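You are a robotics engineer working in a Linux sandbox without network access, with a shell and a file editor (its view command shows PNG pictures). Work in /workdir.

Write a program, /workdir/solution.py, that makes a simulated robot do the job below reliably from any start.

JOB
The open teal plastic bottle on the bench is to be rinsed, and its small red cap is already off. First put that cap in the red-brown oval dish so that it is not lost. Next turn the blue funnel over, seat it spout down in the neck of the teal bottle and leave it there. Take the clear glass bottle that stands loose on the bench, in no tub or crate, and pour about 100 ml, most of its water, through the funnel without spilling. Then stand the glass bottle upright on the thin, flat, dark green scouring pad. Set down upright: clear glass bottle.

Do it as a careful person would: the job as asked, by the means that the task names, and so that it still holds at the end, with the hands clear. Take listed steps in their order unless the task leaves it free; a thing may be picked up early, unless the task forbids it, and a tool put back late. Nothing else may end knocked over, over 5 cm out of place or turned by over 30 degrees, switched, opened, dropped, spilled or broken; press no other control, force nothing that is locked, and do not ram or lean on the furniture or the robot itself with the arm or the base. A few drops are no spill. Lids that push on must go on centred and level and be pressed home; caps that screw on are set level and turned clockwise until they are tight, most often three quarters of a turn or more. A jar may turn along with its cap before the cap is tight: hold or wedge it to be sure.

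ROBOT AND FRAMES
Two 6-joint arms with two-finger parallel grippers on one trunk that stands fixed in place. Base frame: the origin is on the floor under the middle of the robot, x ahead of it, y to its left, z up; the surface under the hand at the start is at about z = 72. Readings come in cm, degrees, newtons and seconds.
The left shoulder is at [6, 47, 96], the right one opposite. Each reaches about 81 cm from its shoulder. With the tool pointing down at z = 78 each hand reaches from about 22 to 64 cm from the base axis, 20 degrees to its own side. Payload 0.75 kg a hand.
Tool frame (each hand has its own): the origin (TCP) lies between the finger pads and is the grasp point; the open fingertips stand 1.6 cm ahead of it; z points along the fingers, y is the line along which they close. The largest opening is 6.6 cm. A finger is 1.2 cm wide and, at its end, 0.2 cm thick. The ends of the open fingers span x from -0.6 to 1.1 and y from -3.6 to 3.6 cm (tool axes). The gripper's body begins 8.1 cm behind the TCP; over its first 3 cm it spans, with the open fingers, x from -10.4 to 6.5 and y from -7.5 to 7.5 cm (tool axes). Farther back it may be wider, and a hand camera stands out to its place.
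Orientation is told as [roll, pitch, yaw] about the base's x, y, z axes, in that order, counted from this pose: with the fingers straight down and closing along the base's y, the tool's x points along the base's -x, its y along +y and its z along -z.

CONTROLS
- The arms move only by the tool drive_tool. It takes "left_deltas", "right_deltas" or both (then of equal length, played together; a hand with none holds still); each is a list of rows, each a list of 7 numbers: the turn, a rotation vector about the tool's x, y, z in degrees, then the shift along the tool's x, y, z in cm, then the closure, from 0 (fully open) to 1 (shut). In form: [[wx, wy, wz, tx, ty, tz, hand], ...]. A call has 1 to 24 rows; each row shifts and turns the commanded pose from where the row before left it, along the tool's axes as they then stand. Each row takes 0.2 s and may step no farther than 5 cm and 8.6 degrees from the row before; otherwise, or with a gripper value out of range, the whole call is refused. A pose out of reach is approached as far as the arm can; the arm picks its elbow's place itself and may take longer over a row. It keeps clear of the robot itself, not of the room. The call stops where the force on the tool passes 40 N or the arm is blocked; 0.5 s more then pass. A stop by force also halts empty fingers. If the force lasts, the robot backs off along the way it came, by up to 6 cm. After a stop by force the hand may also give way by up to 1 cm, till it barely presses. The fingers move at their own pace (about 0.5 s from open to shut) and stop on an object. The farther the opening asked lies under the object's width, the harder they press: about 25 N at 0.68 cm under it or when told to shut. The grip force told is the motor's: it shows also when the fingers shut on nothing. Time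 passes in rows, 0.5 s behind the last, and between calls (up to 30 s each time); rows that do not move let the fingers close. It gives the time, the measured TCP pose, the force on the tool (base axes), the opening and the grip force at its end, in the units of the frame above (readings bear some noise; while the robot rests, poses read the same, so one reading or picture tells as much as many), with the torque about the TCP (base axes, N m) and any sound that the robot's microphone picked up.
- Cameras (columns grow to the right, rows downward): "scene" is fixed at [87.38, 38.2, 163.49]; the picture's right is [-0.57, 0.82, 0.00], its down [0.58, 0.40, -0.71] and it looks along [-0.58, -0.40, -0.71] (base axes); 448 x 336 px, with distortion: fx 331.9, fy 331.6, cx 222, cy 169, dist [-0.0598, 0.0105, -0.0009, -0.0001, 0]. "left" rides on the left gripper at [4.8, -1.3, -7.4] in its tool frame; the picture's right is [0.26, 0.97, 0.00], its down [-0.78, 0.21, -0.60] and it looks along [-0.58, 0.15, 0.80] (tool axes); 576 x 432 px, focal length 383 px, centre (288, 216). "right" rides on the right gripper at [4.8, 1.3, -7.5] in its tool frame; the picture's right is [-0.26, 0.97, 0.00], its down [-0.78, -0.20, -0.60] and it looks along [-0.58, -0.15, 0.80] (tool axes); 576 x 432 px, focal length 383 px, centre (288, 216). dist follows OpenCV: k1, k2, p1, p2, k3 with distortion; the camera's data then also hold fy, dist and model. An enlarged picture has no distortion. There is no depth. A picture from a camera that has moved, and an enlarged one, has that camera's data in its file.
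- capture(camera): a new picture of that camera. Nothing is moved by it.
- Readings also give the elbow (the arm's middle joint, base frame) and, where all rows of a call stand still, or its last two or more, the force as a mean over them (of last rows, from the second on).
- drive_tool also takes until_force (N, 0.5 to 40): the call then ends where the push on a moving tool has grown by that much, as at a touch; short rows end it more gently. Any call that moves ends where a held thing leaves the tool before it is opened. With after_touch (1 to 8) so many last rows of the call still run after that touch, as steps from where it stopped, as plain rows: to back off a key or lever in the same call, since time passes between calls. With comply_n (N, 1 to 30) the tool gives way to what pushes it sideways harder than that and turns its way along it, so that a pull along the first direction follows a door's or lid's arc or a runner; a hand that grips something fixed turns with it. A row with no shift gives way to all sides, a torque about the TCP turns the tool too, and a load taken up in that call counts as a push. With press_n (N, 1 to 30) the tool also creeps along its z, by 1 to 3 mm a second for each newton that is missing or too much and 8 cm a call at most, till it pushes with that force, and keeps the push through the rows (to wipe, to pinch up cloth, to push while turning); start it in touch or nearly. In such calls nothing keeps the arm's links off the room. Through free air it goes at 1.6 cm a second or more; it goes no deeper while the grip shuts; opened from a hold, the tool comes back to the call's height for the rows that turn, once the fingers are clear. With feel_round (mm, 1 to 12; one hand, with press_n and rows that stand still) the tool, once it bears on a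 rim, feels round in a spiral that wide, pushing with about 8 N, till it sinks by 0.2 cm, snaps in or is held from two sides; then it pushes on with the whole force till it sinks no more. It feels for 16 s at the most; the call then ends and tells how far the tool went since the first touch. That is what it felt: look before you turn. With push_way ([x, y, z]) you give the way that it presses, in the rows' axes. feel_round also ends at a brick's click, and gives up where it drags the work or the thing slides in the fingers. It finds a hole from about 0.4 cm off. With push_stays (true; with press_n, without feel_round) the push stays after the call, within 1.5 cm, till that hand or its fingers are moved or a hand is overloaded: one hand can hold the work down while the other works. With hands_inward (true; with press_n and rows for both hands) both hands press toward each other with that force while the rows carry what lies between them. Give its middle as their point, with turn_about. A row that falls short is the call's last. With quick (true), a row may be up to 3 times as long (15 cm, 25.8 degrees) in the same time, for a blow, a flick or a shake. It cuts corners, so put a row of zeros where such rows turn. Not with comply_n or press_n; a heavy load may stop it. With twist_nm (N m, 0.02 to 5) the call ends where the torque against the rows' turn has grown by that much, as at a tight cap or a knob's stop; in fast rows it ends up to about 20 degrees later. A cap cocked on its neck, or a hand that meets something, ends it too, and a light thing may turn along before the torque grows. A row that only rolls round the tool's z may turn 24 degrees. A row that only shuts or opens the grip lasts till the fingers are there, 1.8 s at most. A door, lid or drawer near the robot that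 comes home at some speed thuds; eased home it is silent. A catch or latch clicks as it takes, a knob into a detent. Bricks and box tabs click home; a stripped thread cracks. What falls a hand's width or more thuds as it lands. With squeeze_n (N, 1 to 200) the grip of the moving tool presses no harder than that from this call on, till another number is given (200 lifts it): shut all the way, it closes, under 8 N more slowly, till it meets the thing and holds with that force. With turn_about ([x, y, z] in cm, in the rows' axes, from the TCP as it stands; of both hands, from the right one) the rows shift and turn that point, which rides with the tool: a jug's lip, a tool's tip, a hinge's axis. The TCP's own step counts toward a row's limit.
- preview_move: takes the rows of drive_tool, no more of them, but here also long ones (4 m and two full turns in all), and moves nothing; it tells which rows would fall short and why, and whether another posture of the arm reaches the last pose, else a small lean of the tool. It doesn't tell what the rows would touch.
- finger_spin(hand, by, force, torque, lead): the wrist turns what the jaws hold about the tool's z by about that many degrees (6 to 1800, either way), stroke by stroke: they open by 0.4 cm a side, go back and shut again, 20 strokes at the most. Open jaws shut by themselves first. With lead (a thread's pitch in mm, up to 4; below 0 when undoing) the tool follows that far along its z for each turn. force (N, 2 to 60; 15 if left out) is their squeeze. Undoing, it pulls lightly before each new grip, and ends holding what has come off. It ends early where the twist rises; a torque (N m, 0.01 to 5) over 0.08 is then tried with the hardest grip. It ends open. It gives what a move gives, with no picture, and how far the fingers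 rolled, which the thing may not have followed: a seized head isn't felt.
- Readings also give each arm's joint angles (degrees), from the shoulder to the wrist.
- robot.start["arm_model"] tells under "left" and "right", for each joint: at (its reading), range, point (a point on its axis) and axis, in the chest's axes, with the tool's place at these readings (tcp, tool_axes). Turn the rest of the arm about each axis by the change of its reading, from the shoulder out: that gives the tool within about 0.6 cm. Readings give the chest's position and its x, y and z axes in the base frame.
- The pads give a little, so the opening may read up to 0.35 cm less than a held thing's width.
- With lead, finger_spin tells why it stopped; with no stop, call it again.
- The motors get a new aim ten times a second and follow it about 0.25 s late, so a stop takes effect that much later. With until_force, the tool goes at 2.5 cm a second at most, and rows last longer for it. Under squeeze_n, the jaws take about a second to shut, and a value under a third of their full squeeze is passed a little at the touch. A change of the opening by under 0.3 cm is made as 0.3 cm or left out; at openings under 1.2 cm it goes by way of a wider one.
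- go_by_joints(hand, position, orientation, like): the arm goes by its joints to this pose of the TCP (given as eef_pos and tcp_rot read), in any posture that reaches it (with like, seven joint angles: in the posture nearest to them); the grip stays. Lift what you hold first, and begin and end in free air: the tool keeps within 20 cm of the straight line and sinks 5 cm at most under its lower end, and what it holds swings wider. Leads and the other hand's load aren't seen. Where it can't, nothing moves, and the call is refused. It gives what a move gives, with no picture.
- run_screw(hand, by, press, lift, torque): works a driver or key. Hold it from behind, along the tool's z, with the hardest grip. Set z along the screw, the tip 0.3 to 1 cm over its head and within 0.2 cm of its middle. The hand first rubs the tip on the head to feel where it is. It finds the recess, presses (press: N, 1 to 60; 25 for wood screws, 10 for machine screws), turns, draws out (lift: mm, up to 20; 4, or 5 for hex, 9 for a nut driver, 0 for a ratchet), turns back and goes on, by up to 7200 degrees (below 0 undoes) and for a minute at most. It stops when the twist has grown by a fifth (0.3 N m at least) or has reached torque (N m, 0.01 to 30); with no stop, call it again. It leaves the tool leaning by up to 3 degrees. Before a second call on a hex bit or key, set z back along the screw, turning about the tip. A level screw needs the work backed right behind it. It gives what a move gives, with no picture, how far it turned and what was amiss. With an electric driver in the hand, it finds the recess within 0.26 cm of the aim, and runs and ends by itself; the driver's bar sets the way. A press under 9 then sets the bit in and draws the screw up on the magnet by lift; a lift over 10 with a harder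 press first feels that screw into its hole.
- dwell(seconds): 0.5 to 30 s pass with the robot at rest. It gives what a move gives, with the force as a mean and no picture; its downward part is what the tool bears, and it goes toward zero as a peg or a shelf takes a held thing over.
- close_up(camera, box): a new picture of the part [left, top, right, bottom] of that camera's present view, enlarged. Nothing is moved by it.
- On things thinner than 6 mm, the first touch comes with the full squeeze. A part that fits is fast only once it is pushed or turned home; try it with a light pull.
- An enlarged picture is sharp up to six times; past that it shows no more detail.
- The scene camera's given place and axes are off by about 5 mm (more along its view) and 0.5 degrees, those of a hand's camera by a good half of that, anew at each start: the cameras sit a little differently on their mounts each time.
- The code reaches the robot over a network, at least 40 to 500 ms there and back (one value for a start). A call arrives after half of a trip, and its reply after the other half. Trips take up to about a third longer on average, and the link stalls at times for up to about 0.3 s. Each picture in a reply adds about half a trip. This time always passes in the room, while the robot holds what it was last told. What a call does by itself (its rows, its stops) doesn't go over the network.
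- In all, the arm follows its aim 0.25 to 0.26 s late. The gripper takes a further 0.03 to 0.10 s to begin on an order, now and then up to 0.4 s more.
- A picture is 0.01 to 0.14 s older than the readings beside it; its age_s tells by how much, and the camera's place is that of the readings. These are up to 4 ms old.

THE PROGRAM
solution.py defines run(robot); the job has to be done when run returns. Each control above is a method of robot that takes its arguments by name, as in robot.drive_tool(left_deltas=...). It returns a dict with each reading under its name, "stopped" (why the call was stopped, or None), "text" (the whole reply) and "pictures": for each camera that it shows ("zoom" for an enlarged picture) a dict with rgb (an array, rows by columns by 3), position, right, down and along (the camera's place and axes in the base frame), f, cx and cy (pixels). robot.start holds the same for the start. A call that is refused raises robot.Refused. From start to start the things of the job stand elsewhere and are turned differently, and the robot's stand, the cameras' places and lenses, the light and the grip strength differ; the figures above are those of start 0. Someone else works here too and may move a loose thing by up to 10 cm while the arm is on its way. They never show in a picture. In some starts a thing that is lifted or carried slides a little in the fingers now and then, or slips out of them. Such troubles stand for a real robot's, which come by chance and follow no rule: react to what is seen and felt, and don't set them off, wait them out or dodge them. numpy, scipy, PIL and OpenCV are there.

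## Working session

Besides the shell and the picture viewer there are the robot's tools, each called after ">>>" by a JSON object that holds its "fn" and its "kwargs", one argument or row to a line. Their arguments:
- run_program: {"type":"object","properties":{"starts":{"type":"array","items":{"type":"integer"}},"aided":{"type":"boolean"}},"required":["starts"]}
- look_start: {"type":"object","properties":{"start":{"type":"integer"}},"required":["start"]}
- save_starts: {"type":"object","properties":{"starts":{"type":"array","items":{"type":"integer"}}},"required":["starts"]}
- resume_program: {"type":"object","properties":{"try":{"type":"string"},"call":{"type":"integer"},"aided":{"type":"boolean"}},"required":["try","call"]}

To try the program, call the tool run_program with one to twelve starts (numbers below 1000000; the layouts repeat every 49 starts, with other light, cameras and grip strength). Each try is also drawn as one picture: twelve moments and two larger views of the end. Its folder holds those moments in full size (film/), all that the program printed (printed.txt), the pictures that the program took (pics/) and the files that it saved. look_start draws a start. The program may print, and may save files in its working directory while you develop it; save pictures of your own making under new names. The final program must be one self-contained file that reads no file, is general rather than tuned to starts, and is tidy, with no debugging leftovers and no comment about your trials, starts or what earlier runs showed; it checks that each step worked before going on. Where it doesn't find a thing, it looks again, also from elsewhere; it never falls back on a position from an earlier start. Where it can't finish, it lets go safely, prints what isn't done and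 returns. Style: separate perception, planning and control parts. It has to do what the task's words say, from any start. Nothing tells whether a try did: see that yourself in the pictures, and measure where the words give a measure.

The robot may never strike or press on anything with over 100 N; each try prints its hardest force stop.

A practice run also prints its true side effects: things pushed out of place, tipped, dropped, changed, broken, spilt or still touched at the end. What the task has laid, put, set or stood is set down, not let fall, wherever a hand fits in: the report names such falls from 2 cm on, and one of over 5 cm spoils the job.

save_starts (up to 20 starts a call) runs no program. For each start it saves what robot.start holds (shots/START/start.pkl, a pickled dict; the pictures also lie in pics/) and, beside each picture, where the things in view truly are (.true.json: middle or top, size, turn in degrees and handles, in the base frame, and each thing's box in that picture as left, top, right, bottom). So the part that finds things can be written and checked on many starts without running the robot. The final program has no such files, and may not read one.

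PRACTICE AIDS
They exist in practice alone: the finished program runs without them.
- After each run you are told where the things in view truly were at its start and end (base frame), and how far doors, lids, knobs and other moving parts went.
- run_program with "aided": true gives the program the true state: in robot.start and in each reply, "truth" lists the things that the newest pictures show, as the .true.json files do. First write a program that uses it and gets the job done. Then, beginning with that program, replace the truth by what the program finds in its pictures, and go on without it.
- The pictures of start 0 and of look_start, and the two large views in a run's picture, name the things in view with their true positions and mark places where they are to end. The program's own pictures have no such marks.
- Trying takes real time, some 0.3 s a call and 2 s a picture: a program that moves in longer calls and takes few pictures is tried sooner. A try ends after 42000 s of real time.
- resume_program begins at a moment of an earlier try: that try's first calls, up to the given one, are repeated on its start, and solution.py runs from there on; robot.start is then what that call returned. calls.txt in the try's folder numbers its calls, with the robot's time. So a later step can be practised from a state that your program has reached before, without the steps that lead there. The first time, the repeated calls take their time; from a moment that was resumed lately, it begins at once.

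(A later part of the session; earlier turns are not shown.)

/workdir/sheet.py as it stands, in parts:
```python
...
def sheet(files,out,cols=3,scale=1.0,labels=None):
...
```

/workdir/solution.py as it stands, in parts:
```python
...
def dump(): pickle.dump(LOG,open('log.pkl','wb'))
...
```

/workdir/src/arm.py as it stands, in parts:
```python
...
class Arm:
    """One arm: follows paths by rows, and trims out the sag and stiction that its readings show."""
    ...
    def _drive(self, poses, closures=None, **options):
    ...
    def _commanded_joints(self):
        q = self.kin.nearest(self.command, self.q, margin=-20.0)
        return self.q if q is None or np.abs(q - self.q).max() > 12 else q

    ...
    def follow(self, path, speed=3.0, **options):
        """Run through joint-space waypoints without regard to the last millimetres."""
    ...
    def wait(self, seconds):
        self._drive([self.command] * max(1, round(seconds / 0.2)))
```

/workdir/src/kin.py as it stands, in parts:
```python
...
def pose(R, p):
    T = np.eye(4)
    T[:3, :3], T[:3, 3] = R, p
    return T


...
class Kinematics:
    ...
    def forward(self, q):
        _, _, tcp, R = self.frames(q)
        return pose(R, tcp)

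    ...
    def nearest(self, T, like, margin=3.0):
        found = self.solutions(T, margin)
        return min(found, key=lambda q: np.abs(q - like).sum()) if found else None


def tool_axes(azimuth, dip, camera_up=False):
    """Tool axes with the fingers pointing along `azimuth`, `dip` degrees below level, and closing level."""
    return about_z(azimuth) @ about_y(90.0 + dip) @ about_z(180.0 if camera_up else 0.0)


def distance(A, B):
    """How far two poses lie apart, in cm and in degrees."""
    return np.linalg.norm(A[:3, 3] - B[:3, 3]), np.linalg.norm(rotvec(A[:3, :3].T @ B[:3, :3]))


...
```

```bash
cd /workdir; cat src/kin.py src/cam.py src/arm.py
```

```text
import numpy as np
from scipy.spatial.transform import Rotation

UP = np.array([0.0, 0.0, 1.0])
TOOL_DOWN = np.diag([-1.0, 1.0, -1.0])


def unit(v):
    v = np.asarray(v, float)
    return v / max(np.linalg.norm(v), 1e-12)


def turn(axis, degrees):
    """Rotation matrix for a turn about an axis."""
    x, y, z = unit(axis)
    k = np.array([[0, -z, y], [z, 0, -x], [-y, x, 0]])
    a = np.radians(degrees)
    return np.eye(3) + np.sin(a) * k + (1 - np.cos(a)) * k @ k


def rotvec(R):
    return Rotation.from_matrix(R).as_rotvec(degrees=True)


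def from_rotvec(w):
    return Rotation.from_rotvec(w, degrees=True).as_matrix()


def pose(R, p):
    T = np.eye(4)
    T[:3, :3], T[:3, 3] = R, p
    return T


def inverse(T):
    return pose(T[:3, :3].T, -T[:3, :3].T @ T[:3, 3])


def apply(T, points):
    return np.asarray(points, float) @ T[:3, :3].T + T[:3, 3]


def wrap(degrees):
    return (degrees + 180.0) % 360.0 - 180.0


def pose_from_reading(position, angles):
    return pose(Rotation.from_euler("xyz", angles, degrees=True).as_matrix() @ TOOL_DOWN, position)


def about_y(degrees):
    c, s = np.cos(np.radians(degrees)), np.sin(np.radians(degrees))
    o, i = np.zeros_like(c), np.ones_like(c)
    return np.stack([c, o, s, o, i, o, -s, o, c], -1).reshape(np.shape(c) + (3, 3))


def about_z(degrees):
    c, s = np.cos(np.radians(degrees)), np.sin(np.radians(degrees))
    o, i = np.zeros_like(c), np.ones_like(c)
    return np.stack([c, -s, o, s, c, o, o, o, i], -1).reshape(np.shape(c) + (3, 3))


class Kinematics:
    """Closed-form kinematics of one arm: waist, shoulder, elbow and a roll-pitch-roll wrist."""

    JOINTS = [0, 1, 3, 4, 5, 6]

    def __init__(self, model, chest):
        T, points, axes = np.eye(4), [], []
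        for j in self.JOINTS:
            point, axis = np.array(model["point"][j]), model["axis"][j]
            points.append(apply(T, point))
            axes.append(T[:3, :3] @ axis)
            R = turn(axis, -model["at"][j])
            T = T @ pose(R, point - R @ point)
        self.shoulder = points[1] + chest
        self.upper = points[2] - points[1]
        self.fore = np.linalg.norm(points[4] - points[2])
        self.hand = np.linalg.norm(apply(T, model["tcp"]) - points[4])
        self.sign = np.sign([axis[np.argmax(np.abs(axis))] for axis in axes])
        self.limits = np.array(model["range"])[self.JOINTS]

    def frames(self, q):
        """Elbow, wrist, and the tool's position and axes, for joint angles of shape (..., 6)."""
        q = np.moveaxis(np.asarray(q, float) * self.sign, -1, 0)
        R = about_z(q[0]) @ about_y(q[1])
        elbow = self.shoulder + R @ self.upper
        R = R @ about_y(q[2])
        wrist = elbow + self.fore * R[..., 2]
        R = R @ about_z(q[3]) @ about_y(q[4]) @ about_z(q[5])
        return elbow, wrist, wrist + self.hand * R[..., 2], R

    def forward(self, q):
        _, _, tcp, R = self.frames(q)
        return pose(R, tcp)

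    def solutions(self, T, margin=3.0):
        """The joint angles (none, one or two sets) that put the tool at T."""
        x, y, h = T[:3, 3] - self.hand * T[:3, 2] - self.shoulder
        upper, span = np.linalg.norm(self.upper), np.sqrt(x * x + y * y + h * h)
        if not 8.0 < span < upper + self.fore - 0.8:
            return []
        lean = np.degrees(np.arctan2(self.upper[0], self.upper[2]))
        rise = np.degrees(np.arccos((upper ** 2 + span ** 2 - self.fore ** 2) / (2 * upper * span)))
        bend = np.degrees(np.arccos((span ** 2 - upper ** 2 - self.fore ** 2) / (2 * upper * self.fore)))
        waist = np.degrees(np.arctan2(y, x))
        shoulder = np.degrees(np.arctan2(np.hypot(x, y), h)) - rise - lean
        elbow = bend + lean
        W = (about_z(waist) @ about_y(shoulder + elbow)).T @ T[:3, :3]
        roll = np.degrees(np.arctan2(W[1, 2], W[0, 2]))
        pitch = np.degrees(np.arccos(np.clip(W[2, 2], -1, 1)))
        spin = np.degrees(np.arctan2(W[2, 1], -W[2, 0]))
        found = []
        for wrist in ((roll, pitch, spin), (roll + 180, -pitch, spin + 180)):
            q = wrap(np.array((waist, shoulder, elbow) + wrist) * self.sign)
            if np.all(q > self.limits[:, 0] + margin) and np.all(q < self.limits[:, 1] - margin):
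                found.append(q)
        return found

    def nearest(self, T, like, margin=3.0):
        found = self.solutions(T, margin)
        return min(found, key=lambda q: np.abs(q - like).sum()) if found else None


def tool_axes(azimuth, dip, camera_up=False):
    """Tool axes with the fingers pointing along `azimuth`, `dip` degrees below level, and closing level."""
    return about_z(azimuth) @ about_y(90.0 + dip) @ about_z(180.0 if camera_up else 0.0)


def distance(A, B):
    """How far two poses lie apart, in cm and in degrees."""
    return np.linalg.norm(A[:3, 3] - B[:3, 3]), np.linalg.norm(rotvec(A[:3, :3].T @ B[:3, :3]))


def straight(A, B, stride):
    """Poses from just after A up to B, about `stride` cm or 3 * `stride` degrees apart."""
    shift, twist = distance(A, B)
    n = max(1, int(np.ceil(max(shift, twist / 3) / stride)))
    w = rotvec(A[:3, :3].T @ B[:3, :3])
    return [pose(A[:3, :3] @ from_rotvec(w * k / n), A[:3, 3] + (B[:3, 3] - A[:3, 3]) * k / n) for k in range(1, n + 1)]
import cv2

BENCH = 72.0


class View:
    """A picture with its camera; `frame` takes camera axes (right, down, along) to the base frame."""

    def __init__(self, picture):
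        self.rgb = np.ascontiguousarray(picture["rgb"], np.uint8)
        axes = np.array([picture["right"], picture["down"], picture["along"]], float).T
        self.frame = pose(Rotation.from_matrix(axes).as_matrix(), picture["position"])
        self.f = float(picture["f"])
        self.K = np.array([[self.f, 0, picture["cx"]], [0, picture.get("fy", self.f), picture["cy"]], [0, 0, 1]], float)
        self.dist = np.array(picture.get("dist", np.zeros(5)), float)
        self.height, self.width = self.rgb.shape[:2]

    @property
    def eye(self):
        return self.frame[:3, 3]

    def project(self, points):
        """Pixels of points; those behind or far beside the camera land far outside the picture."""
        p = apply(inverse(self.frame), points)
        depth = np.maximum(p[..., 2], 1e-3)
        x, y = p[..., 0] / depth, p[..., 1] / depth
        k1, k2, p1, p2, _ = self.dist
        r2 = np.minimum(x * x + y * y, 1.5)
        gain = 1 + k1 * r2 + k2 * r2 * r2
        x, y = np.clip(x, -20, 20), np.clip(y, -20, 20)
        u = x * gain + 2 * p1 * x * y + p2 * (r2 + 2 * x * x)
        v = y * gain + p1 * (r2 + 2 * y * y) + 2 * p2 * x * y
        return np.stack([self.K[0, 0] * u + self.K[0, 2] - 0.5, self.K[1, 1] * v + self.K[1, 2] - 0.5], -1)

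    def rays(self, pixels):
        flat = np.asarray(pixels, float).reshape(-1, 1, 2) + 0.5
        xy = cv2.undistortPoints(flat, self.K, self.dist).reshape(-1, 2)
        d = np.c_[xy, np.ones(len(xy))] @ self.frame[:3, :3].T
        return (d / np.linalg.norm(d, axis=1, keepdims=True)).reshape(np.shape(pixels)[:-1] + (3,))

    def on_level(self, pixels, z):
        d = self.rays(pixels)
        return self.eye + d * ((z - self.eye[2]) / np.minimum(d[..., 2:], -1e-3))

    def shows(self, points, border=0):
        uv = self.project(points)
        return np.all((uv >= border) & (uv <= np.array([self.width - 1, self.height - 1]) - border), axis=-1)
class Stopped(Exception):
    """A move was cut short by the robot."""


class Arm:
    """One arm: follows paths by rows, and trims out the sag and stiction that its readings show."""

    STICTION = np.array([0.25, 0.6, 0.45, 0.8, 0.3, 0.3])  # degrees a joint trails its command
    OPENING = 6.6

    def __init__(self, robot, side):
        self.robot, self.side = robot, side
        self.kin = Kinematics(robot.start["arm_model"][side], np.array(robot.start["chest position"]))
        self._read(robot.start)
        self.command = self.pose.copy()
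        self.closure = 0.0
        self.last_way = np.zeros(6)
        self.home = self.q.copy()

    def _read(self, reply):
        self.pose = pose_from_reading(reply[self.side + "_eef_pos"], reply[self.side + "_tcp_rot"])
        self.q = np.array(reply[self.side + "_joint angles"])[Kinematics.JOINTS]
        self.gap = reply[self.side + "_finger_gap"]
        self.force = np.array(reply[self.side + "_ft_force"])
        self.time = reply["time"]

    def _drive(self, poses, closures=None, **options):
        rows, before = [], self.command
        for k, T in enumerate(poses):
            step, before = inverse(before) @ T, T
            closure = self.closure if closures is None else closures[k]
            rows.append([float(a) for a in (*rotvec(step[:3, :3]), *step[:3, 3], closure)])
        for k in range(0, len(rows), 24):
            was = self.q
            reply = self.robot.drive_tool(**{self.side + "_deltas": rows[k:k + 24]}, **options)
            self._read(reply)
            last = min(k + 24, len(rows)) - 1
            self.command, self.closure = poses[last], rows[last][6]
            self.last_way = np.where(np.abs(self.q - was) > 0.15, np.sign(self.q - was), self.last_way)
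            if reply["stopped"]:
                self.command = self.pose.copy()
                raise Stopped(reply["stopped"])

    def _commanded_joints(self):
        q = self.kin.nearest(self.command, self.q, margin=-20.0)
        return self.q if q is None or np.abs(q - self.q).max() > 12 else q

    def _rows_between(self, a, b, speed):
        """Poses along a straight line in joint space, at most `speed` cm and 2.2 * `speed` degrees apart."""
        fine = np.linspace(a, b, 2 + int(np.abs(b - a).max() / 0.5))
        _, _, tcp, R = self.kin.frames(fine)
        shift = np.linalg.norm(np.diff(tcp, axis=0), axis=1)
        twist = np.degrees(np.linalg.norm(np.diff(R, axis=0), axis=(1, 2)) / np.sqrt(2))
        joint = np.abs(np.diff(fine, axis=0)).max(axis=1)
        return fine, np.maximum(np.maximum(shift, twist / 2.2), joint / 2.5) / speed

    def follow(self, path, speed=3.0, **options):
        """Run through joint-space waypoints without regard to the last millimetres."""
        points, cost, a = [self._commanded_joints()], [0.0], self._commanded_joints()
        for b in path:
            fine, steps = self._rows_between(a, b, speed)
            points.extend(fine[1:])
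            cost.extend(cost[-1] + np.cumsum(steps + 1e-6))
            a = b
        marks = np.linspace(0, cost[-1], int(np.ceil(cost[-1])) + 1)[1:]
        joints = np.stack([np.interp(marks, cost, column) for column in np.transpose(points)], -1)
        self._drive([self.kin.forward(q) for q in joints], **options)

    def _trimmed_step(self, T, speed, **options):
        goal = self.kin.nearest(T, self.q, margin=0.0)
        if goal is None or np.abs(goal - self.q).max() > 60:
            raise Stopped("out of reach")
        need = goal - self.q
        way = np.where(np.abs(need) > 0.12, np.sign(need), self.last_way)
        lead = self._commanded_joints() - self.q + self.STICTION * (way - self.last_way)
        self.last_way = way
        self.follow([goal + np.clip(lead, -5, 5)], speed, **options)

    def glide(self, T, stride=2.0, speed=1.5, within=0.15, **options):
        """Go straight to T, by the readings and not just by the command."""
        for between in straight(self.pose, T, stride):
            self._trimmed_step(between, speed, **options)
        for _ in range(5):
            shift, twist = distance(self.pose, T)
            if shift < within and twist < 6 * within:
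                break
            self._trimmed_step(T, speed, **options)

    def set_opening(self, width, **options):
        self._drive([self.command], [float(np.clip(1 - width / self.OPENING, 0, 1))], **options)

    def wait(self, seconds):
        self._drive([self.command] * max(1, round(seconds / 0.2)))
```

```bash
cd /workdir; cat src/fit0.py src/exp2.py src/e4.py; cat dev.py showlog.py
```

```text
from scipy.optimize import least_squares
from scipy import ndimage
def hsv_of(view):
    h,s,v=np.moveaxis(cv2.cvtColor(cv2.GaussianBlur(view.rgb,(0,0),0.7),cv2.COLOR_RGB2HSV_FULL).astype(np.float32),-1,0)
    return h*360/256,s,v
def label_mask(view):
    h,s,v=hsv_of(view)
    m=((h>42)&(h<125)&(s>125)&(v>45)).astype(np.uint8)
    return cv2.morphologyEx(m,cv2.MORPH_CLOSE,np.ones((5,5),np.uint8))
def outline(view,m):
    cs,_=cv2.findContours(m,cv2.RETR_EXTERNAL,cv2.CHAIN_APPROX_NONE)
    c=max(cs,key=cv2.contourArea)[:,0].astype(float)
    ok=(c[:,0]>2)&(c[:,1]>2)&(c[:,0]<view.width-3)&(c[:,1]<view.height-3)
    return c[ok]
def band_dist(T,eye,rays,r=2.95,h0=3.1,h1=6.66):
    o=apply(inverse(T),eye); d=rays@T[:3,:3]
    k=np.hypot(d[:,0],d[:,1]); t=-(d[:,:2]@o[:2])/k**2
    rho=np.linalg.norm(o[:2]+t[:,None]*d[:,:2],axis=1)
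    th=t-np.sqrt(np.maximum(r*r-rho**2,0))/k
    h=o[2]+th*d[:,2]
    return np.maximum(rho-r,np.maximum(h-h1,h0-h)*k)/th
def fit_label(view,T0,tilt=4.0):
    c=outline(view,label_mask(view)); c=c[::max(1,len(c)//300)]; rays=view.rays(c)
    mk=lambda x: pose(T0[:3,:3]@from_rotvec([x[3],x[4],0]),T0[:3,3]+x[:3])@pose(np.eye(3),[0,0,0])
    f=lambda x: np.r_[band_dist(mk(x),view.eye,rays)*view.f+0.5,x[:3]/3,x[3:]/tilt]
    x=np.zeros(5)
    for sc in (20,5,1): x=least_squares(f,x,loss='cauchy' if sc<20 else 'soft_l1',f_scale=sc).x
    e=f(x)[:-5]
    return mk(x),np.mean(np.abs(e)<1.5),np.median(np.abs(e))
def ring(h,a,b=None,n=40):
    t=np.linspace(0,2*np.pi,n,endpoint=False)
    return np.c_[a*np.cos(t),(a if b is None else b)*np.sin(t),np.full(n,float(h))]
def lathe(*rows): return np.vstack([ring(*r) for r in rows])
def hull_dist(parts,T,eye,rays):
    best=np.full(len(rays),np.inf)
    for part in parts:
        a=apply(T,part)-eye; a/=np.linalg.norm(a,axis=1,keepdims=True)
        c=unit(a.mean(0)); u=unit(np.cross(c,[0.3,0.5,0.81])); w=np.cross(c,u)
        flat=np.c_[a@u,a@w]/np.maximum(a@c,0.02)[:,None]
        e=a[cv2.convexHull((flat*1000).astype(np.float32),returnPoints=False)[:,0]]
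        n=np.cross(e,np.roll(e,-1,0)); n/=np.linalg.norm(n,axis=1,keepdims=True)+1e-15; n*=-np.sign(n@c)[:,None]
        best=np.minimum(best,(rays@n.T).max(1))
    return best
def blue_mask(view):
    h,s,v=hsv_of(view)
    m=((h>205)&(h<255)&(s>55)&(v>25)).astype(np.uint8)
    return cv2.morphologyEx(m,cv2.MORPH_CLOSE,np.ones((3,3),np.uint8))
def edge_points(view,m,most=400,reach=3.0):
    cs,_=cv2.findContours(m,cv2.RETR_EXTERNAL,cv2.CHAIN_APPROX_NONE)
    c=np.vstack([a[:,0] for a in cs])
    c=c[(c[:,0]>3)&(c[:,1]>3)&(c[:,0]<view.width-4)&(c[:,1]<view.height-4)]
    c=c[::1+len(c)//most]
    soft=cv2.GaussianBlur(m.astype(np.float32),(0,0),2.0)
    gy,gx=np.gradient(soft); n=-np.c_[gx[c[:,1],c[:,0]],gy[c[:,1],c[:,0]]]; n/=np.linalg.norm(n,axis=1,keepdims=True)+1e-9
    t=np.arange(-reach-0.5,reach+1.51,0.25)
    P=(c[:,None]+t[None,:,None]*n[:,None]).astype(np.float32)
    im=cv2.GaussianBlur(view.rgb.astype(np.float32),(0,0),0.8)
    prof=cv2.remap(im,P[...,0],P[...,1],cv2.INTER_CUBIC,borderMode=cv2.BORDER_REPLICATE)
    g=np.linalg.norm(prof[:,4:]-prof[:,:-4],axis=-1)
    return c+t[2:-2][g.argmax(1)][:,None]*n
def blue_mask(view):
    h,s,v=hsv_of(view)
    m=((h>205)&(h<260)&(s>35)&(v>25)).astype(np.uint8)
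    return cv2.morphologyEx(m,cv2.MORPH_CLOSE,np.ones((3,3),np.uint8))
def teal_mask(view):
    h,s,v=hsv_of(view)
    m=((h>166)&(h<200)&(s>50)&(v>12)).astype(np.uint8)
    return cv2.morphologyEx(cv2.morphologyEx(m,cv2.MORPH_OPEN,np.ones((3,3),np.uint8)),cv2.MORPH_CLOSE,np.ones((5,5),np.uint8))
def oval(h,a,b,e=2.0,n=40):
    t=np.linspace(0,2*np.pi,n,endpoint=False); c,s=np.cos(t),np.sin(t)
    return np.c_[a*np.sign(c)*np.abs(c)**(2/e),b*np.sign(s)*np.abs(s)**(2/e),np.full(n,float(h))]
import pickle
np.set_printoptions(precision=2,suppress=True,linewidth=200)
LOG=[]
def snap(A,tag,cam=None,box=None):
    r=A.robot.capture(camera=cam or A.side) if box is None else A.robot.close_up(camera=cam or A.side,box=box)
    p=list(r['pictures'].values())[0]
    LOG.append(dict(tag=tag,side=A.side,cam=cam or A.side,T=A.pose.copy(),q=A.q.copy(),pic=p,truth=r.get('truth'),gap=A.gap))
    return View(p)
def scene_box(robot,X,half):
    v=View(robot.start['pictures']['scene']); u,w=v.project(np.array(X,float)); h=half*v.f/np.linalg.norm(v.eye-X)
    return [int(max(0,u-h*4/3)),int(max(0,w-h)),int(min(448,u+h*4/3)),int(min(336,w+h))]
def dump(): pickle.dump(LOG,open('log.pkl','wb'))
def azim(A,X): return np.degrees(np.arctan2(X[1]-A.kin.shoulder[1],X[0]-A.kin.shoulder[0]))
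FUN=[lathe((0,5.75),(0.25,5.75),(7.45,0.83)),lathe((7.45,0.83),(12.5,0.57))]
FUNTOP=[lathe((4,3.19),(7.45,0.83)),lathe((7.45,0.83),(12.5,0.57))]
TEAL=[np.vstack([oval(0.,4.1,3.2,2.6),oval(0.8,4.4,3.5,2.6),oval(16.4,4.4,3.5,2.6),oval(17.9,3.75,3.1,2.6),oval(22.3,1.73,1.73)]),lathe((22.3,1.73),(23.1,1.51)),lathe((23.1,1.51),(24.5,1.51))]
def fit(v,mask,parts,T0,pivot,sp=2.0,sr=3.0):
    n,lab,st,cen=cv2.connectedComponentsWithStats(mask)
    ys,xs=np.nonzero(mask); pick=np.random.default_rng(0).choice(len(ys),min(len(ys),3000),replace=False)
    d=hull_dist(parts,T0,v.eye,v.rays(np.c_[xs[pick],ys[pick]]))*np.linalg.norm(apply(T0,[0,0,pivot])-v.eye)
    ids=[k for k in range(1,n) if st[k,4]>150 and (lab[ys[pick],xs[pick]]==k).any() and np.median(d[lab[ys[pick],xs[pick]]==k])<2.5]
    rays=v.rays(edge_points(v,np.isin(lab,ids).astype(np.uint8)))
    P=pose(np.eye(3),[0,0,pivot])
    mk=lambda x: T0@P@pose(from_rotvec([x[3],x[4],0]),x[:3])@inverse(P)
    def g(x):
        r=hull_dist(parts,mk(x),v.eye,rays)*v.f; s=np.where(r<0,min(sc,max(2,sc/3)),sc)
        return np.r_[np.sign(r)*np.sqrt(s**2*np.log1p((r/s)**2))*0.3/max(1,sc/3),x[:3]/sp,x[3:]/sr]
    x=np.zeros(5)
    for sc in (60,20,8,3,1): x=least_squares(g,x,max_nfev=12).x
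    e=hull_dist(parts,mk(x),v.eye,rays)*v.f
    return mk(x),np.mean(np.abs(e)<1.5)
def run(robot):
    tr={t['name']:t for t in robot.start['truth']}
    L=Arm(robot,'left'); HG=8.8; DIP=10
    f=np.array(tr['funnel']['centre']); f[2]=72; f-=about_z(tr['funnel']['yaw'])[:,0]
    t=np.array(tr['thick bleach bottle']['centre']); t[2]=72; TT=pose(about_z(tr['thick bleach bottle']['yaw']),t)
    az=azim(L,f); R=tool_axes(az,DIP); F=pose(np.eye(3),f)
    P=f+[0,0,HG]
    L.follow([L.kin.nearest(pose(tool_axes(az,30),P-10*R[:,2]+[0,0,14]),L.q),L.kin.nearest(pose(R,P-6*R[:,2]+[0,0,2]),np.zeros(6))])
    for back in (6,3,0):
        G=F@pose(R,[0,0,HG]-back*R[:,2]); t0=L.time; L.glide(G); print('glide',distance(L.pose,G),L.time-t0,L._commanded_joints()-L.q)
        F,a=fit(snap(L,'f'),blue_mask(View(LOG[-1]['pic'])),FUNTOP,F,9)
        F=pose(from_rotvec(np.degrees(np.cross(UP,F[:3,2]))),F[:3,3])
        print('funnel',F[:3,3],F[:3,2],a,'in tool',apply(inverse(L.pose)@F,[0,0,HG]),(inverse(L.pose)@F)[:3,2])
    L.glide(F@pose(R,[0,0,HG])); 
    L.set_opening(0); print('gap',L.gap)
    H=inverse(L.pose)@F
    def inhand(tag,H):
        F,a=fit(snap(L,tag),blue_mask(View(LOG[-1]['pic'])),FUNTOP,L.pose@H,9,.5); H=inverse(L.pose)@F
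        print(tag,a,apply(H,[0,0,HG]),H[:3,2],L.gap); return H
    H=inhand('shut',H)
    L.follow([L.kin.nearest(T,L.q) for T in straight(L.pose,pose(L.pose[:3,:3],L.pose[:3,3]+[0,0,14]),3)],1.5)
    H=inhand('up',H)
    neck=t+[0,0,24.5]; best=None
    for off in (-50,-40,-30,-20,20,30,40,50):
        R2=tool_axes(azim(L,t)+off,-DIP,True)
        for q in L.kin.solutions(pose(R2,neck+[0,0,7.5]),8):
            q2=L.kin.nearest(pose(R2,neck+[0,0,1.5]),q,8); print(off,q,q2)
            if q2 is not None and np.abs(q2-q).max()<40 and abs(q2[4])>18 and (best is None or np.abs(q-L.q).sum()<best[0]): best=(np.abs(q-L.q).sum(),q,R2)
    _,q,R2=best; print('chosen',q)
    qa=L.kin.nearest(pose(R2,neck+[0,0,14]),q)
    qm=L.kin.nearest(pose(L.pose[:3,:3],L.pose[:3,3]+[0,0,20]),L.q)
    L.follow([qm,qa,q],2.5); print(L.q)
    H=inhand('flip',H)
    def tipgoal(TT,h):
        F=L.pose@H; 
        Rn=from_rotvec(np.degrees(np.cross(-F[:3,2],UP)))@L.pose[:3,:3]
        return pose(Rn,apply(TT,[0,0,24.5])+[0,0,h]-Rn@apply(H,[0,0,12.5]))
    for h in (3,1.0):
        L.glide(tipgoal(TT,h))
        v=snap(L,'over'); TT,a=fit(v,teal_mask(v),TEAL,TT,24.5); print('teal',apply(TT,[0,0,24.5]),TT[:3,2],a,'tip',apply(L.pose@H,[0,0,12.5]))
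        snap(L,'over','scene',scene_box(robot,neck+[0,0,5],11))
    L.glide(tipgoal(TT,-2.0),stride=1.0); snap(L,'in'); snap(L,'in','scene',scene_box(robot,neck+[0,0,5],11)); print(L.force)
    for w in (1.7,2.2,2.8,3.4,4.0):
        L.set_opening(w); 
        if w in (2.2,3.4): snap(L,f'w{w}')
    snap(L,'w4')
    L.glide(pose(L.pose[:3,:3],L.pose[:3,3]-[0,0,1.2]),stride=0.6); snap(L,'low')
    for w in (4.6,5.2,5.8,6.6): L.set_opening(w)
    snap(L,'open'); snap(L,'open','scene',scene_box(robot,neck+[0,0,5],11))
    d=unit(L.pose[:3,2]*[1,1,0])
    L.glide(pose(L.pose[:3,:3],L.pose[:3,3]-9*d))
    snap(L,'out'); snap(L,'out','scene',scene_box(robot,neck+[0,0,5],11))
    print([x for x in LOG[-1]['truth'] if x['name']=='funnel'])
    dump()
import pickle,json,sys
exec(open('/workdir/src/kin.py').read()); exec(open('/workdir/src/cam.py').read())
from sheet import sheet
np.set_printoptions(precision=2,suppress=True,linewidth=170)
def rectify(v,base,z0,z1,half,ppc=40,axis=UP,grid=True):
    base=np.array(base,float); side=unit(np.cross(base-v.eye,axis))
    zs=np.arange(z1,z0,-1/ppc); ys=np.arange(-half,half,1/ppc)
    G=base+zs[:,None,None]*axis+ys[None,:,None]*side
    uv=v.project(G).astype(np.float32)
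    im=cv2.remap(np.ascontiguousarray(v.rgb[...,::-1]),uv[...,0],uv[...,1],cv2.INTER_CUBIC)
    if grid:
        for z in range(int(np.ceil(z0)),int(z1)+1):
            r=int(round((z1-z)*ppc)); cv2.putText(im,str(z),(0,r+4),0,.4,(255,255,0),1)
            for y in range(-int(half),int(half)+1): cv2.circle(im,(int(round((y+half)*ppc)),r),1,(0,0,255) if y==0 else (255,255,0),-1)
    return im
import sys,pickle
from sheet import *
run=sys.argv[1]; L=pickle.load(open(f'{run}/log.pkl','rb'))
sel=[int(a) for a in sys.argv[2].split(',')] if len(sys.argv)>2 and sys.argv[2]!='all' else range(len(L))
cols=int(sys.argv[3]) if len(sys.argv)>3 else 3
sc=float(sys.argv[4]) if len(sys.argv)>4 else 1
print([(i,l['tag'],l['cam']) for i,l in enumerate(L)])
sheet([np.ascontiguousarray(L[i]['pic']['rgb'][...,::-1]) for i in sel],'tmp/a.png',cols,sc,[f"{i} {L[i]['tag']}" for i in sel])
```

```bash
cd /workdir; cat sheet.py; cat runs/010_start16/calls.txt | cut -c1-160 | head -50; python -c "
from sheet import *
import cv2
fs=['012','016','024','035','037','042']
sheet([cv2.imread(f'runs/010_start16/pics/{f}_left.png') for f in fs],'tmp/a.png',3,0.9,fs)"
```

```text
import sys,cv2,numpy as np
def sheet(files,out,cols=3,scale=1.0,labels=None):
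    ims=[]
    for i,f in enumerate(files):
        im=cv2.imread(f) if isinstance(f,str) else f.copy()
        if scale!=1: im=cv2.resize(im,None,fx=scale,fy=scale,interpolation=cv2.INTER_CUBIC if scale>1 else cv2.INTER_AREA)
        if labels: cv2.putText(im,str(labels[i]),(4,16),0,0.55,(0,0,0),3);cv2.putText(im,str(labels[i]),(4,16),0,0.55,(0,255,255),1)
        ims.append(im)
    h=max(i.shape[0] for i in ims);w=max(i.shape[1] for i in ims)
    rows=(len(ims)+cols-1)//cols
    S=np.zeros((rows*h,cols*w,3),np.uint8)
    for i,im in enumerate(ims):
        r,c=divmod(i,cols);S[r*h:r*h+im.shape[0],c*w:c*w+im.shape[1]]=im
    cv2.imwrite(out,S)
1 5.4 s drive_tool
2 6.4 s drive_tool
3 7.1 s drive_tool
4 7.9 s drive_tool
5 8.9 s drive_tool
6 9.7 s drive_tool
7 10.7 s drive_tool
8 11.6 s drive_tool
9 12.4 s drive_tool
10 12.5 s capture
11 13.7 s drive_tool
12 14.6 s drive_tool
13 15.4 s drive_tool
14 15.5 s capture
15 16.7 s drive_tool
16 17.8 s drive_tool
17 18.8 s drive_tool
18 19.5 s drive_tool
19 20.3 s drive_tool
20 21.1 s drive_tool
21 21.1 s capture
22 22.3 s drive_tool
23 23.1 s drive_tool
24 23.9 s drive_tool
25 24.7 s drive_tool
26 25.4 s drive_tool
27 26.2 s drive_tool
28 27.0 s drive_tool
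29 28.2 s drive_tool
30 28.3 s capture
31 31.1 s drive_tool
32 31.1 s capture
33 36.8 s drive_tool
34 42.2 s drive_tool
35 42.2 s capture
36 43.6 s drive_tool
37 44.6 s drive_tool
38 45.4 s drive_tool
39 45.4 s capture
```

View /workdir/tmp/a.png

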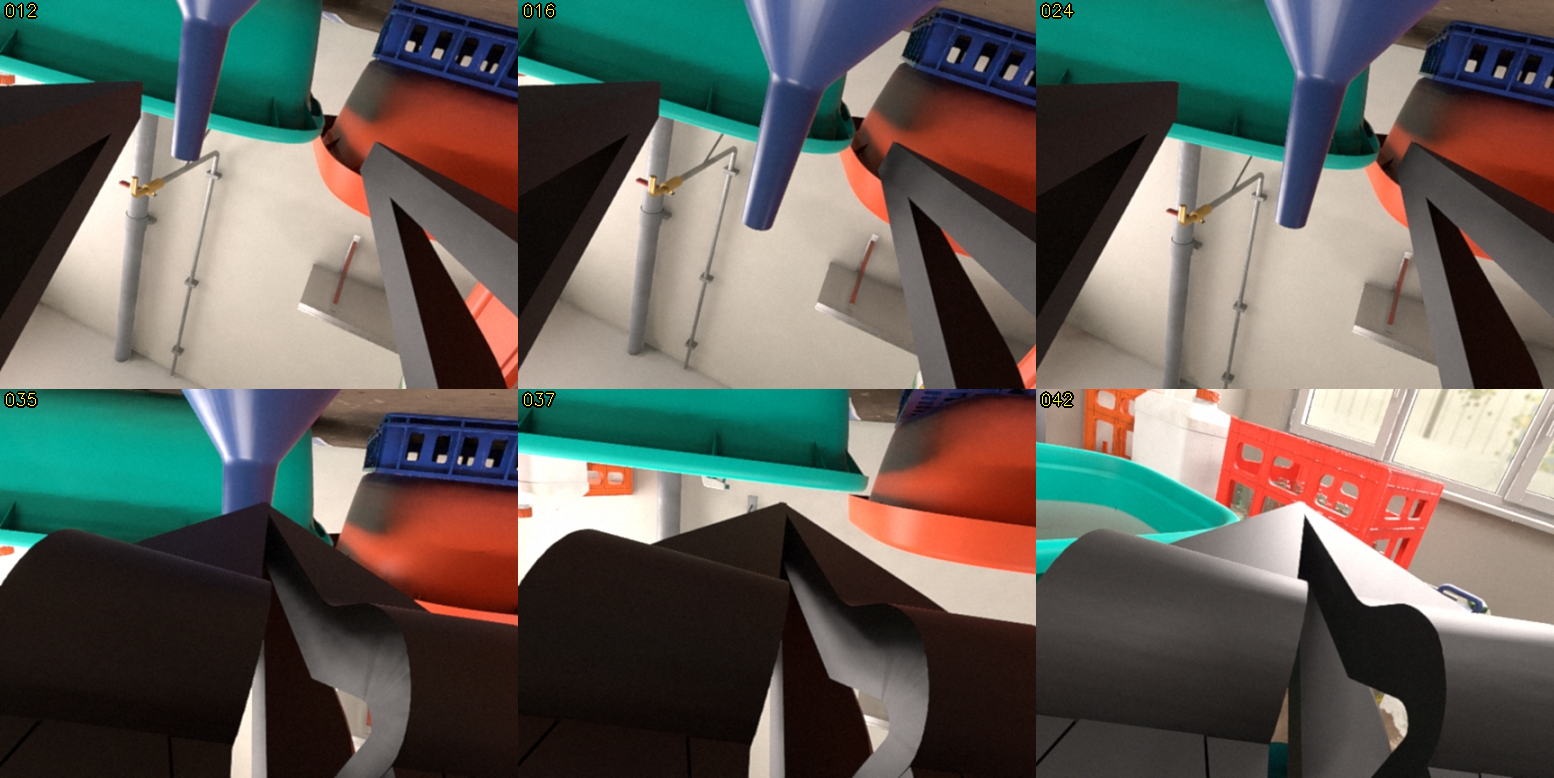

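```bash
cd /workdir
cat > src/e5.py <<'E'
import pickle
def run(robot):
    L=Arm(robot,'left'); D=[]
    def go(qc,n=1):
        a=L._commanded_joints()
        L._drive([L.kin.forward(a+(qc-a)*min(1,(k+1))) for k in range(n)])
        D.append((qc.copy(),L.q.copy(),L.pose.copy(),L.time))
    for T in (pose(tool_axes(-30,10),[48,20,108]),pose(tool_axes(-50,85),[32,8,105])):
        q=L.kin.nearest(T,L.q); L.follow([q]); L.wait(1)
        print(q,L.q,distance(L.kin.forward(L.q),L.pose))
        seq=list(np.arange(0,3.1,0.3))+list(np.arange(3,-3.1,-0.3))+list(np.arange(-3,0.1,0.3))
        for s in seq: go(q+s)
        for s in (2,2,2,-2,-2,-2,0,0,0): go(q+s)
    pickle.dump(D,open('d.pkl','wb'))
E
cat src/kin.py src/cam.py src/arm.py src/e5.py > solution.py
```

```text
(no output)
```

>>> {"fn": "run_program", "kwargs": {
  "starts": [16,0,5],
  "aided": true
}}

```text
start 16: the program crashed; ended at 44 s after 49 calls; force stops 0; side effects: none; picture: runs/011_start16/film.png
truly, at the start (base frame, cm): lid middle [37.0, 5.0, 73.4], turned -90.0 degrees; soap dish middle [32.0, 19.5, 73.5], turned 15.0 degrees; funnel middle [55.2, 22.7, 78.2], turned -68.0 degrees; thick bleach bottle middle [51.7, 3.0, 85.1], turned -157.0 degrees; dirty bottle middle [50.5, -32.2, 83.4], turned 0.0 degrees; scouring pad middle [66.1, -13.7, 72.3], its own corners [[62.5, -6.5, 72.3], [60.7, -18.9, 72.3], [69.4, -20.7, 72.5], [71.1, -8.3, 72.3]], 100% lying open
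truly, at the end (base frame, cm): lid middle [37.0, 5.0, 73.4], turned -90.0 degrees; soap dish middle [32.0, 19.5, 73.5], turned 15.0 degrees; funnel middle [55.2, 22.7, 78.2], turned -68.0 degrees; thick bleach bottle middle [51.7, 3.0, 85.1], turned -157.0 degrees; dirty bottle middle [50.5, -32.2, 83.4], turned 0.0 degrees; scouring pad middle [66.1, -13.7, 72.3], its own corners [[62.5, -6.5, 72.3], [60.7, -18.9, 72.3], [69.4, -20.7, 72.5], [71.1, -8.3, 72.3]], 100% lying open; label scrap middle [66.5, 31.5, 72.0], its own corners [[65.6, 31.9, 72.0], [66.4, 30.4, 72.0], [67.5, 31.0, 72.0], [66.6, 32.5, 72.0]], 100% lying open; label scrap middle [68.8, 29.0, 72.0], its own corners [[68.9, 30.9, 72.0], [66.9, 28.6, 72.0], [68.8, 27.1, 72.0], [70.7, 29.4, 72.0]], 100% lying open; label scrap middle [75.5, 24.4, 72.0], its own corners [[73.8, 24.2, 72.0], [76.6, 23.2, 72.0], [77.2, 24.7, 72.0], [74.3, 25.7, 72.0]], 100% lying open
[ 34.4996313   -3.2645212  122.901017    13.00385591 -20.0814719
 -11.45493423] [ 34.5  -2.4 122.9  13.2 -19.7 -11.3] (np.float64(0.04501747911713398), np.float64(0.11599357445516853))
Traceback (most recent call last):
  File "solution.py", line 293, in run
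    for s in (2,2,2,-2,-2,-2,0,0,0): go(q+s)
                                     ~~^^^^^
  File "solution.py", line 286, in go
    L._drive([L.kin.forward(a+(qc-a)*min(1,(k+1))) for k in range(n)])
    ~~~~~~~~^^^^^^^^^^^^^^^^^^^^^^^^^^^^^^^^^^^^^^^^^^^^^^^^^^^^^^^^^^
  File "solution.py", line 222, in _drive
    reply = self.robot.drive_tool(**{self.side + "_deltas": rows[k:k + 24]}, **options)
Refused: row 1 steps farther than a row can; nothing moved

start 0: the program crashed; ended at 45 s after 49 calls; force stops 0; side effects: none; picture: runs/011_start0/film.png
truly, at the start (base frame, cm): lid middle [32.0, 5.0, 73.4], turned -90.0 degrees; soap dish middle [26.9, 25.5, 73.5], turned -86.0 degrees; funnel middle [52.4, 21.7, 78.2], turned 67.0 degrees; thick bleach bottle middle [40.2, -0.2, 85.1], turned 60.0 degrees; dirty bottle middle [31.1, -30.5, 83.4], turned 172.0 degrees; scouring pad middle [61.1, -13.6, 72.3], its own corners [[57.5, -6.5, 72.3], [55.7, -18.8, 72.3], [64.4, -20.7, 72.5], [66.1, -8.3, 72.3]], 100% lying open
truly, at the end (base frame, cm): lid middle [32.0, 5.0, 73.4], turned -90.0 degrees; soap dish middle [26.9, 25.5, 73.5], turned -86.0 degrees; funnel middle [52.4, 21.7, 78.2], turned 67.0 degrees; thick bleach bottle middle [40.2, -0.2, 85.1], turned 60.0 degrees; dirty bottle middle [31.1, -30.5, 83.4], turned 172.0 degrees; scouring pad middle [61.1, -13.6, 72.3], its own corners [[57.5, -6.5, 72.3], [55.7, -18.8, 72.3], [64.4, -20.7, 72.5], [66.1, -8.3, 72.3]], 100% lying open; label scrap middle [61.5, 31.5, 72.0], its own corners [[60.6, 31.9, 72.0], [61.4, 30.4, 72.0], [62.5, 31.0, 72.0], [61.6, 32.5, 72.0]], 100% lying open; label scrap middle [63.8, 29.0, 72.0], its own corners [[63.9, 31.0, 72.0],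 [61.9, 28.7, 72.0], [63.8, 27.1, 72.0], [65.7, 29.4, 72.0]], 100% lying open; label scrap middle [70.5, 24.5, 72.0], its own corners [[68.8, 24.2, 72.0], [71.6, 23.2, 72.0], [72.1, 24.7, 72.0], [69.3, 25.7, 72.0]], 100% lying open
[ 34.51522617  -3.29329334 122.87927867  13.07895322 -20.0353237
 -11.52667762] [ 34.8  -2.4 122.5  13.9 -19.1 -11.8] (np.float64(0.0420816679055691), np.float64(0.12724286967063791))
Traceback (most recent call last):
  File "solution.py", line 293, in run
    for s in (2,2,2,-2,-2,-2,0,0,0): go(q+s)
                                     ~~^^^^^
  File "solution.py", line 286, in go
    L._drive([L.kin.forward(a+(qc-a)*min(1,(k+1))) for k in range(n)])
    ~~~~~~~~^^^^^^^^^^^^^^^^^^^^^^^^^^^^^^^^^^^^^^^^^^^^^^^^^^^^^^^^^^
  File "solution.py", line 222, in _drive
    reply = self.robot.drive_tool(**{self.side + "_deltas": rows[k:k + 24]}, **options)
Refused: row 1 steps farther than a row can; nothing moved

start 5: the program crashed; ended at 55 s after 49 calls; force stops 0; side effects: none; picture: runs/011_start5/film.png
truly, at the start (base frame, cm): lid middle [32.0, 15.0, 73.4], turned -90.0 degrees; soap dish middle [25.5, 30.5, 73.5], turned -39.0 degrees; funnel middle [45.6, 34.9, 78.2], turned -116.0 degrees; thick bleach bottle middle [39.1, -2.0, 85.1], turned 14.0 degrees; dirty bottle middle [42.4, -21.3, 83.4], turned 22.0 degrees; scouring pad middle [61.1, -3.6, 72.3], its own corners [[57.5, 3.5, 72.3], [55.7, -8.8, 72.3], [64.4, -10.7, 72.5], [66.1, 1.7, 72.3]], 100% lying open; clean bottle middle [57.5, -51.6, 84.2], turned 9.0 degrees; clean bottle middle [59.6, -44.7, 84.2], turned 128.0 degrees
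truly, at the end (base frame, cm): lid middle [32.0, 15.0, 73.4], turned -90.0 degrees; soap dish middle [25.5, 30.5, 73.5], turned -39.0 degrees; funnel middle [45.6, 34.9, 78.2], turned -116.0 degrees; thick bleach bottle middle [39.1, -2.0, 85.1], turned 14.0 degrees; dirty bottle middle [42.4, -21.3, 83.4], turned 22.0 degrees; scouring pad middle [61.1, -3.6, 72.3], its own corners [[57.5, 3.5, 72.3], [55.7, -8.8, 72.3], [64.4, -10.7, 72.5], [66.1, 1.7, 72.3]], 100% lying open; label scrap middle [63.8, 39.0, 72.0], its own corners [[63.9, 41.0, 72.0], [61.9, 38.7, 72.0], [63.8, 37.1, 72.0], [65.7, 39.4, 72.0]], 100% lying open; label scrap middle [61.5, 41.5, 72.0], its own corners [[60.6, 41.9, 72.0], [61.4, 40.4, 72.0], [62.5, 41.0, 72.0], [61.6, 42.5, 72.0]], 100% lying open; label scrap middle [70.5, 34.5, 72.0], its own corners [[68.8, 34.2, 72.0], [71.6, 33.2, 72.0], [72.1, 34.7, 72.0], [69.3, 35.7, 72.0]], 100% lying open; clean bottle middle [57.5, -51.6, 84.2], turned 9.0 degrees; clean bottle middle [59.6, -44.7, 84.2], turned 128.0 degrees
[ 34.51174325  -3.28046691 122.96724936  13.00694946 -20.13283719
 -11.45184561] [ 34.5  -2.2 122.7  12.6 -19.3 -10.9] (np.float64(0.08069532114437433), np.float64(0.04153154338398962))
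Traceback (most recent call last):
  File "solution.py", line 293, in run
    for s in (2,2,2,-2,-2,-2,0,0,0): go(q+s)
                                     ~~^^^^^
  File "solution.py", line 286, in go
    L._drive([L.kin.forward(a+(qc-a)*min(1,(k+1))) for k in range(n)])
    ~~~~~~~~^^^^^^^^^^^^^^^^^^^^^^^^^^^^^^^^^^^^^^^^^^^^^^^^^^^^^^^^^^
  File "solution.py", line 222, in _drive
    reply = self.robot.drive_tool(**{self.side + "_deltas": rows[k:k + 24]}, **options)
Refused: row 1 steps farther than a row can; nothing moved
```

```bash
cd /workdir; python - <<'E'
s=open('src/e5.py').read()
s=s.replace("L._drive([L.kin.forward(a+(qc-a)*min(1,(k+1))) for k in range(n)])","L.follow([qc],1.5)").replace("print(q,L.q,distance(L.kin.forward(L.q),L.pose))","")
open('src/e5.py','w').write(s)
E
cat src/kin.py src/cam.py src/arm.py src/e5.py > solution.py
```

```text
(no output)
```

>>> {"fn": "run_program", "kwargs": {
  "starts": [16,5],
  "aided": true
}}

```text
start 16: the program ran to its end; ended at 97 s after 108 calls; force stops 0; side effects: none; picture: runs/012_start16/film.png
truly, at the start (base frame, cm): lid middle [37.0, 5.0, 73.4], turned -90.0 degrees; soap dish middle [32.0, 19.5, 73.5], turned 15.0 degrees; funnel middle [55.2, 22.7, 78.2], turned -68.0 degrees; thick bleach bottle middle [51.7, 3.0, 85.1], turned -157.0 degrees; dirty bottle middle [50.5, -32.2, 83.4], turned 0.0 degrees; scouring pad middle [66.1, -13.7, 72.3], its own corners [[62.5, -6.5, 72.3], [60.7, -18.9, 72.3], [69.4, -20.7, 72.5], [71.1, -8.3, 72.3]], 100% lying open
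truly, at the end (base frame, cm): lid middle [37.0, 5.0, 73.4], turned -90.0 degrees; soap dish middle [32.0, 19.5, 73.5], turned 15.0 degrees; funnel middle [55.2, 22.7, 78.2], turned -68.0 degrees; thick bleach bottle middle [51.7, 3.0, 85.1], turned -157.0 degrees; dirty bottle middle [50.5, -32.2, 83.4], turned 0.0 degrees; scouring pad middle [66.1, -13.7, 72.3], its own corners [[62.5, -6.5, 72.3], [60.7, -18.9, 72.3], [69.4, -20.7, 72.5], [71.1, -8.3, 72.3]], 100% lying open

start 5: the program ran to its end; ended at 124 s after 108 calls; force stops 0; side effects: none; picture: runs/012_start5/film.png
truly, at the start (base frame, cm): lid middle [32.0, 15.0, 73.4], turned -90.0 degrees; soap dish middle [25.5, 30.5, 73.5], turned -39.0 degrees; funnel middle [45.6, 34.9, 78.2], turned -116.0 degrees; thick bleach bottle middle [39.1, -2.0, 85.1], turned 14.0 degrees; dirty bottle middle [42.4, -21.3, 83.4], turned 22.0 degrees; scouring pad middle [61.1, -3.6, 72.3], its own corners [[57.5, 3.5, 72.3], [55.7, -8.8, 72.3], [64.4, -10.7, 72.5], [66.1, 1.7, 72.3]], 100% lying open; clean bottle middle [57.5, -51.6, 84.2], turned 9.0 degrees; clean bottle middle [59.6, -44.7, 84.2], turned 128.0 degrees
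truly, at the end (base frame, cm): lid middle [32.0, 15.0, 73.4], turned -90.0 degrees; soap dish middle [25.5, 30.5, 73.5], turned -39.0 degrees; funnel middle [45.6, 34.9, 78.2], turned -116.0 degrees; thick bleach bottle middle [39.1, -2.0, 85.1], turned 14.0 degrees; dirty bottle middle [42.4, -21.3, 83.4], turned 22.0 degrees; scouring pad middle [61.1, -3.6, 72.3], its own corners [[57.5, 3.5, 72.3], [55.7, -8.8, 72.3], [64.4, -10.7, 72.5], [66.1, 1.7, 72.3]], 100% lying open; clean bottle middle [57.5, -51.6, 84.2], turned 9.0 degrees; clean bottle middle [59.6, -44.7, 84.2], turned 128.0 degrees
```

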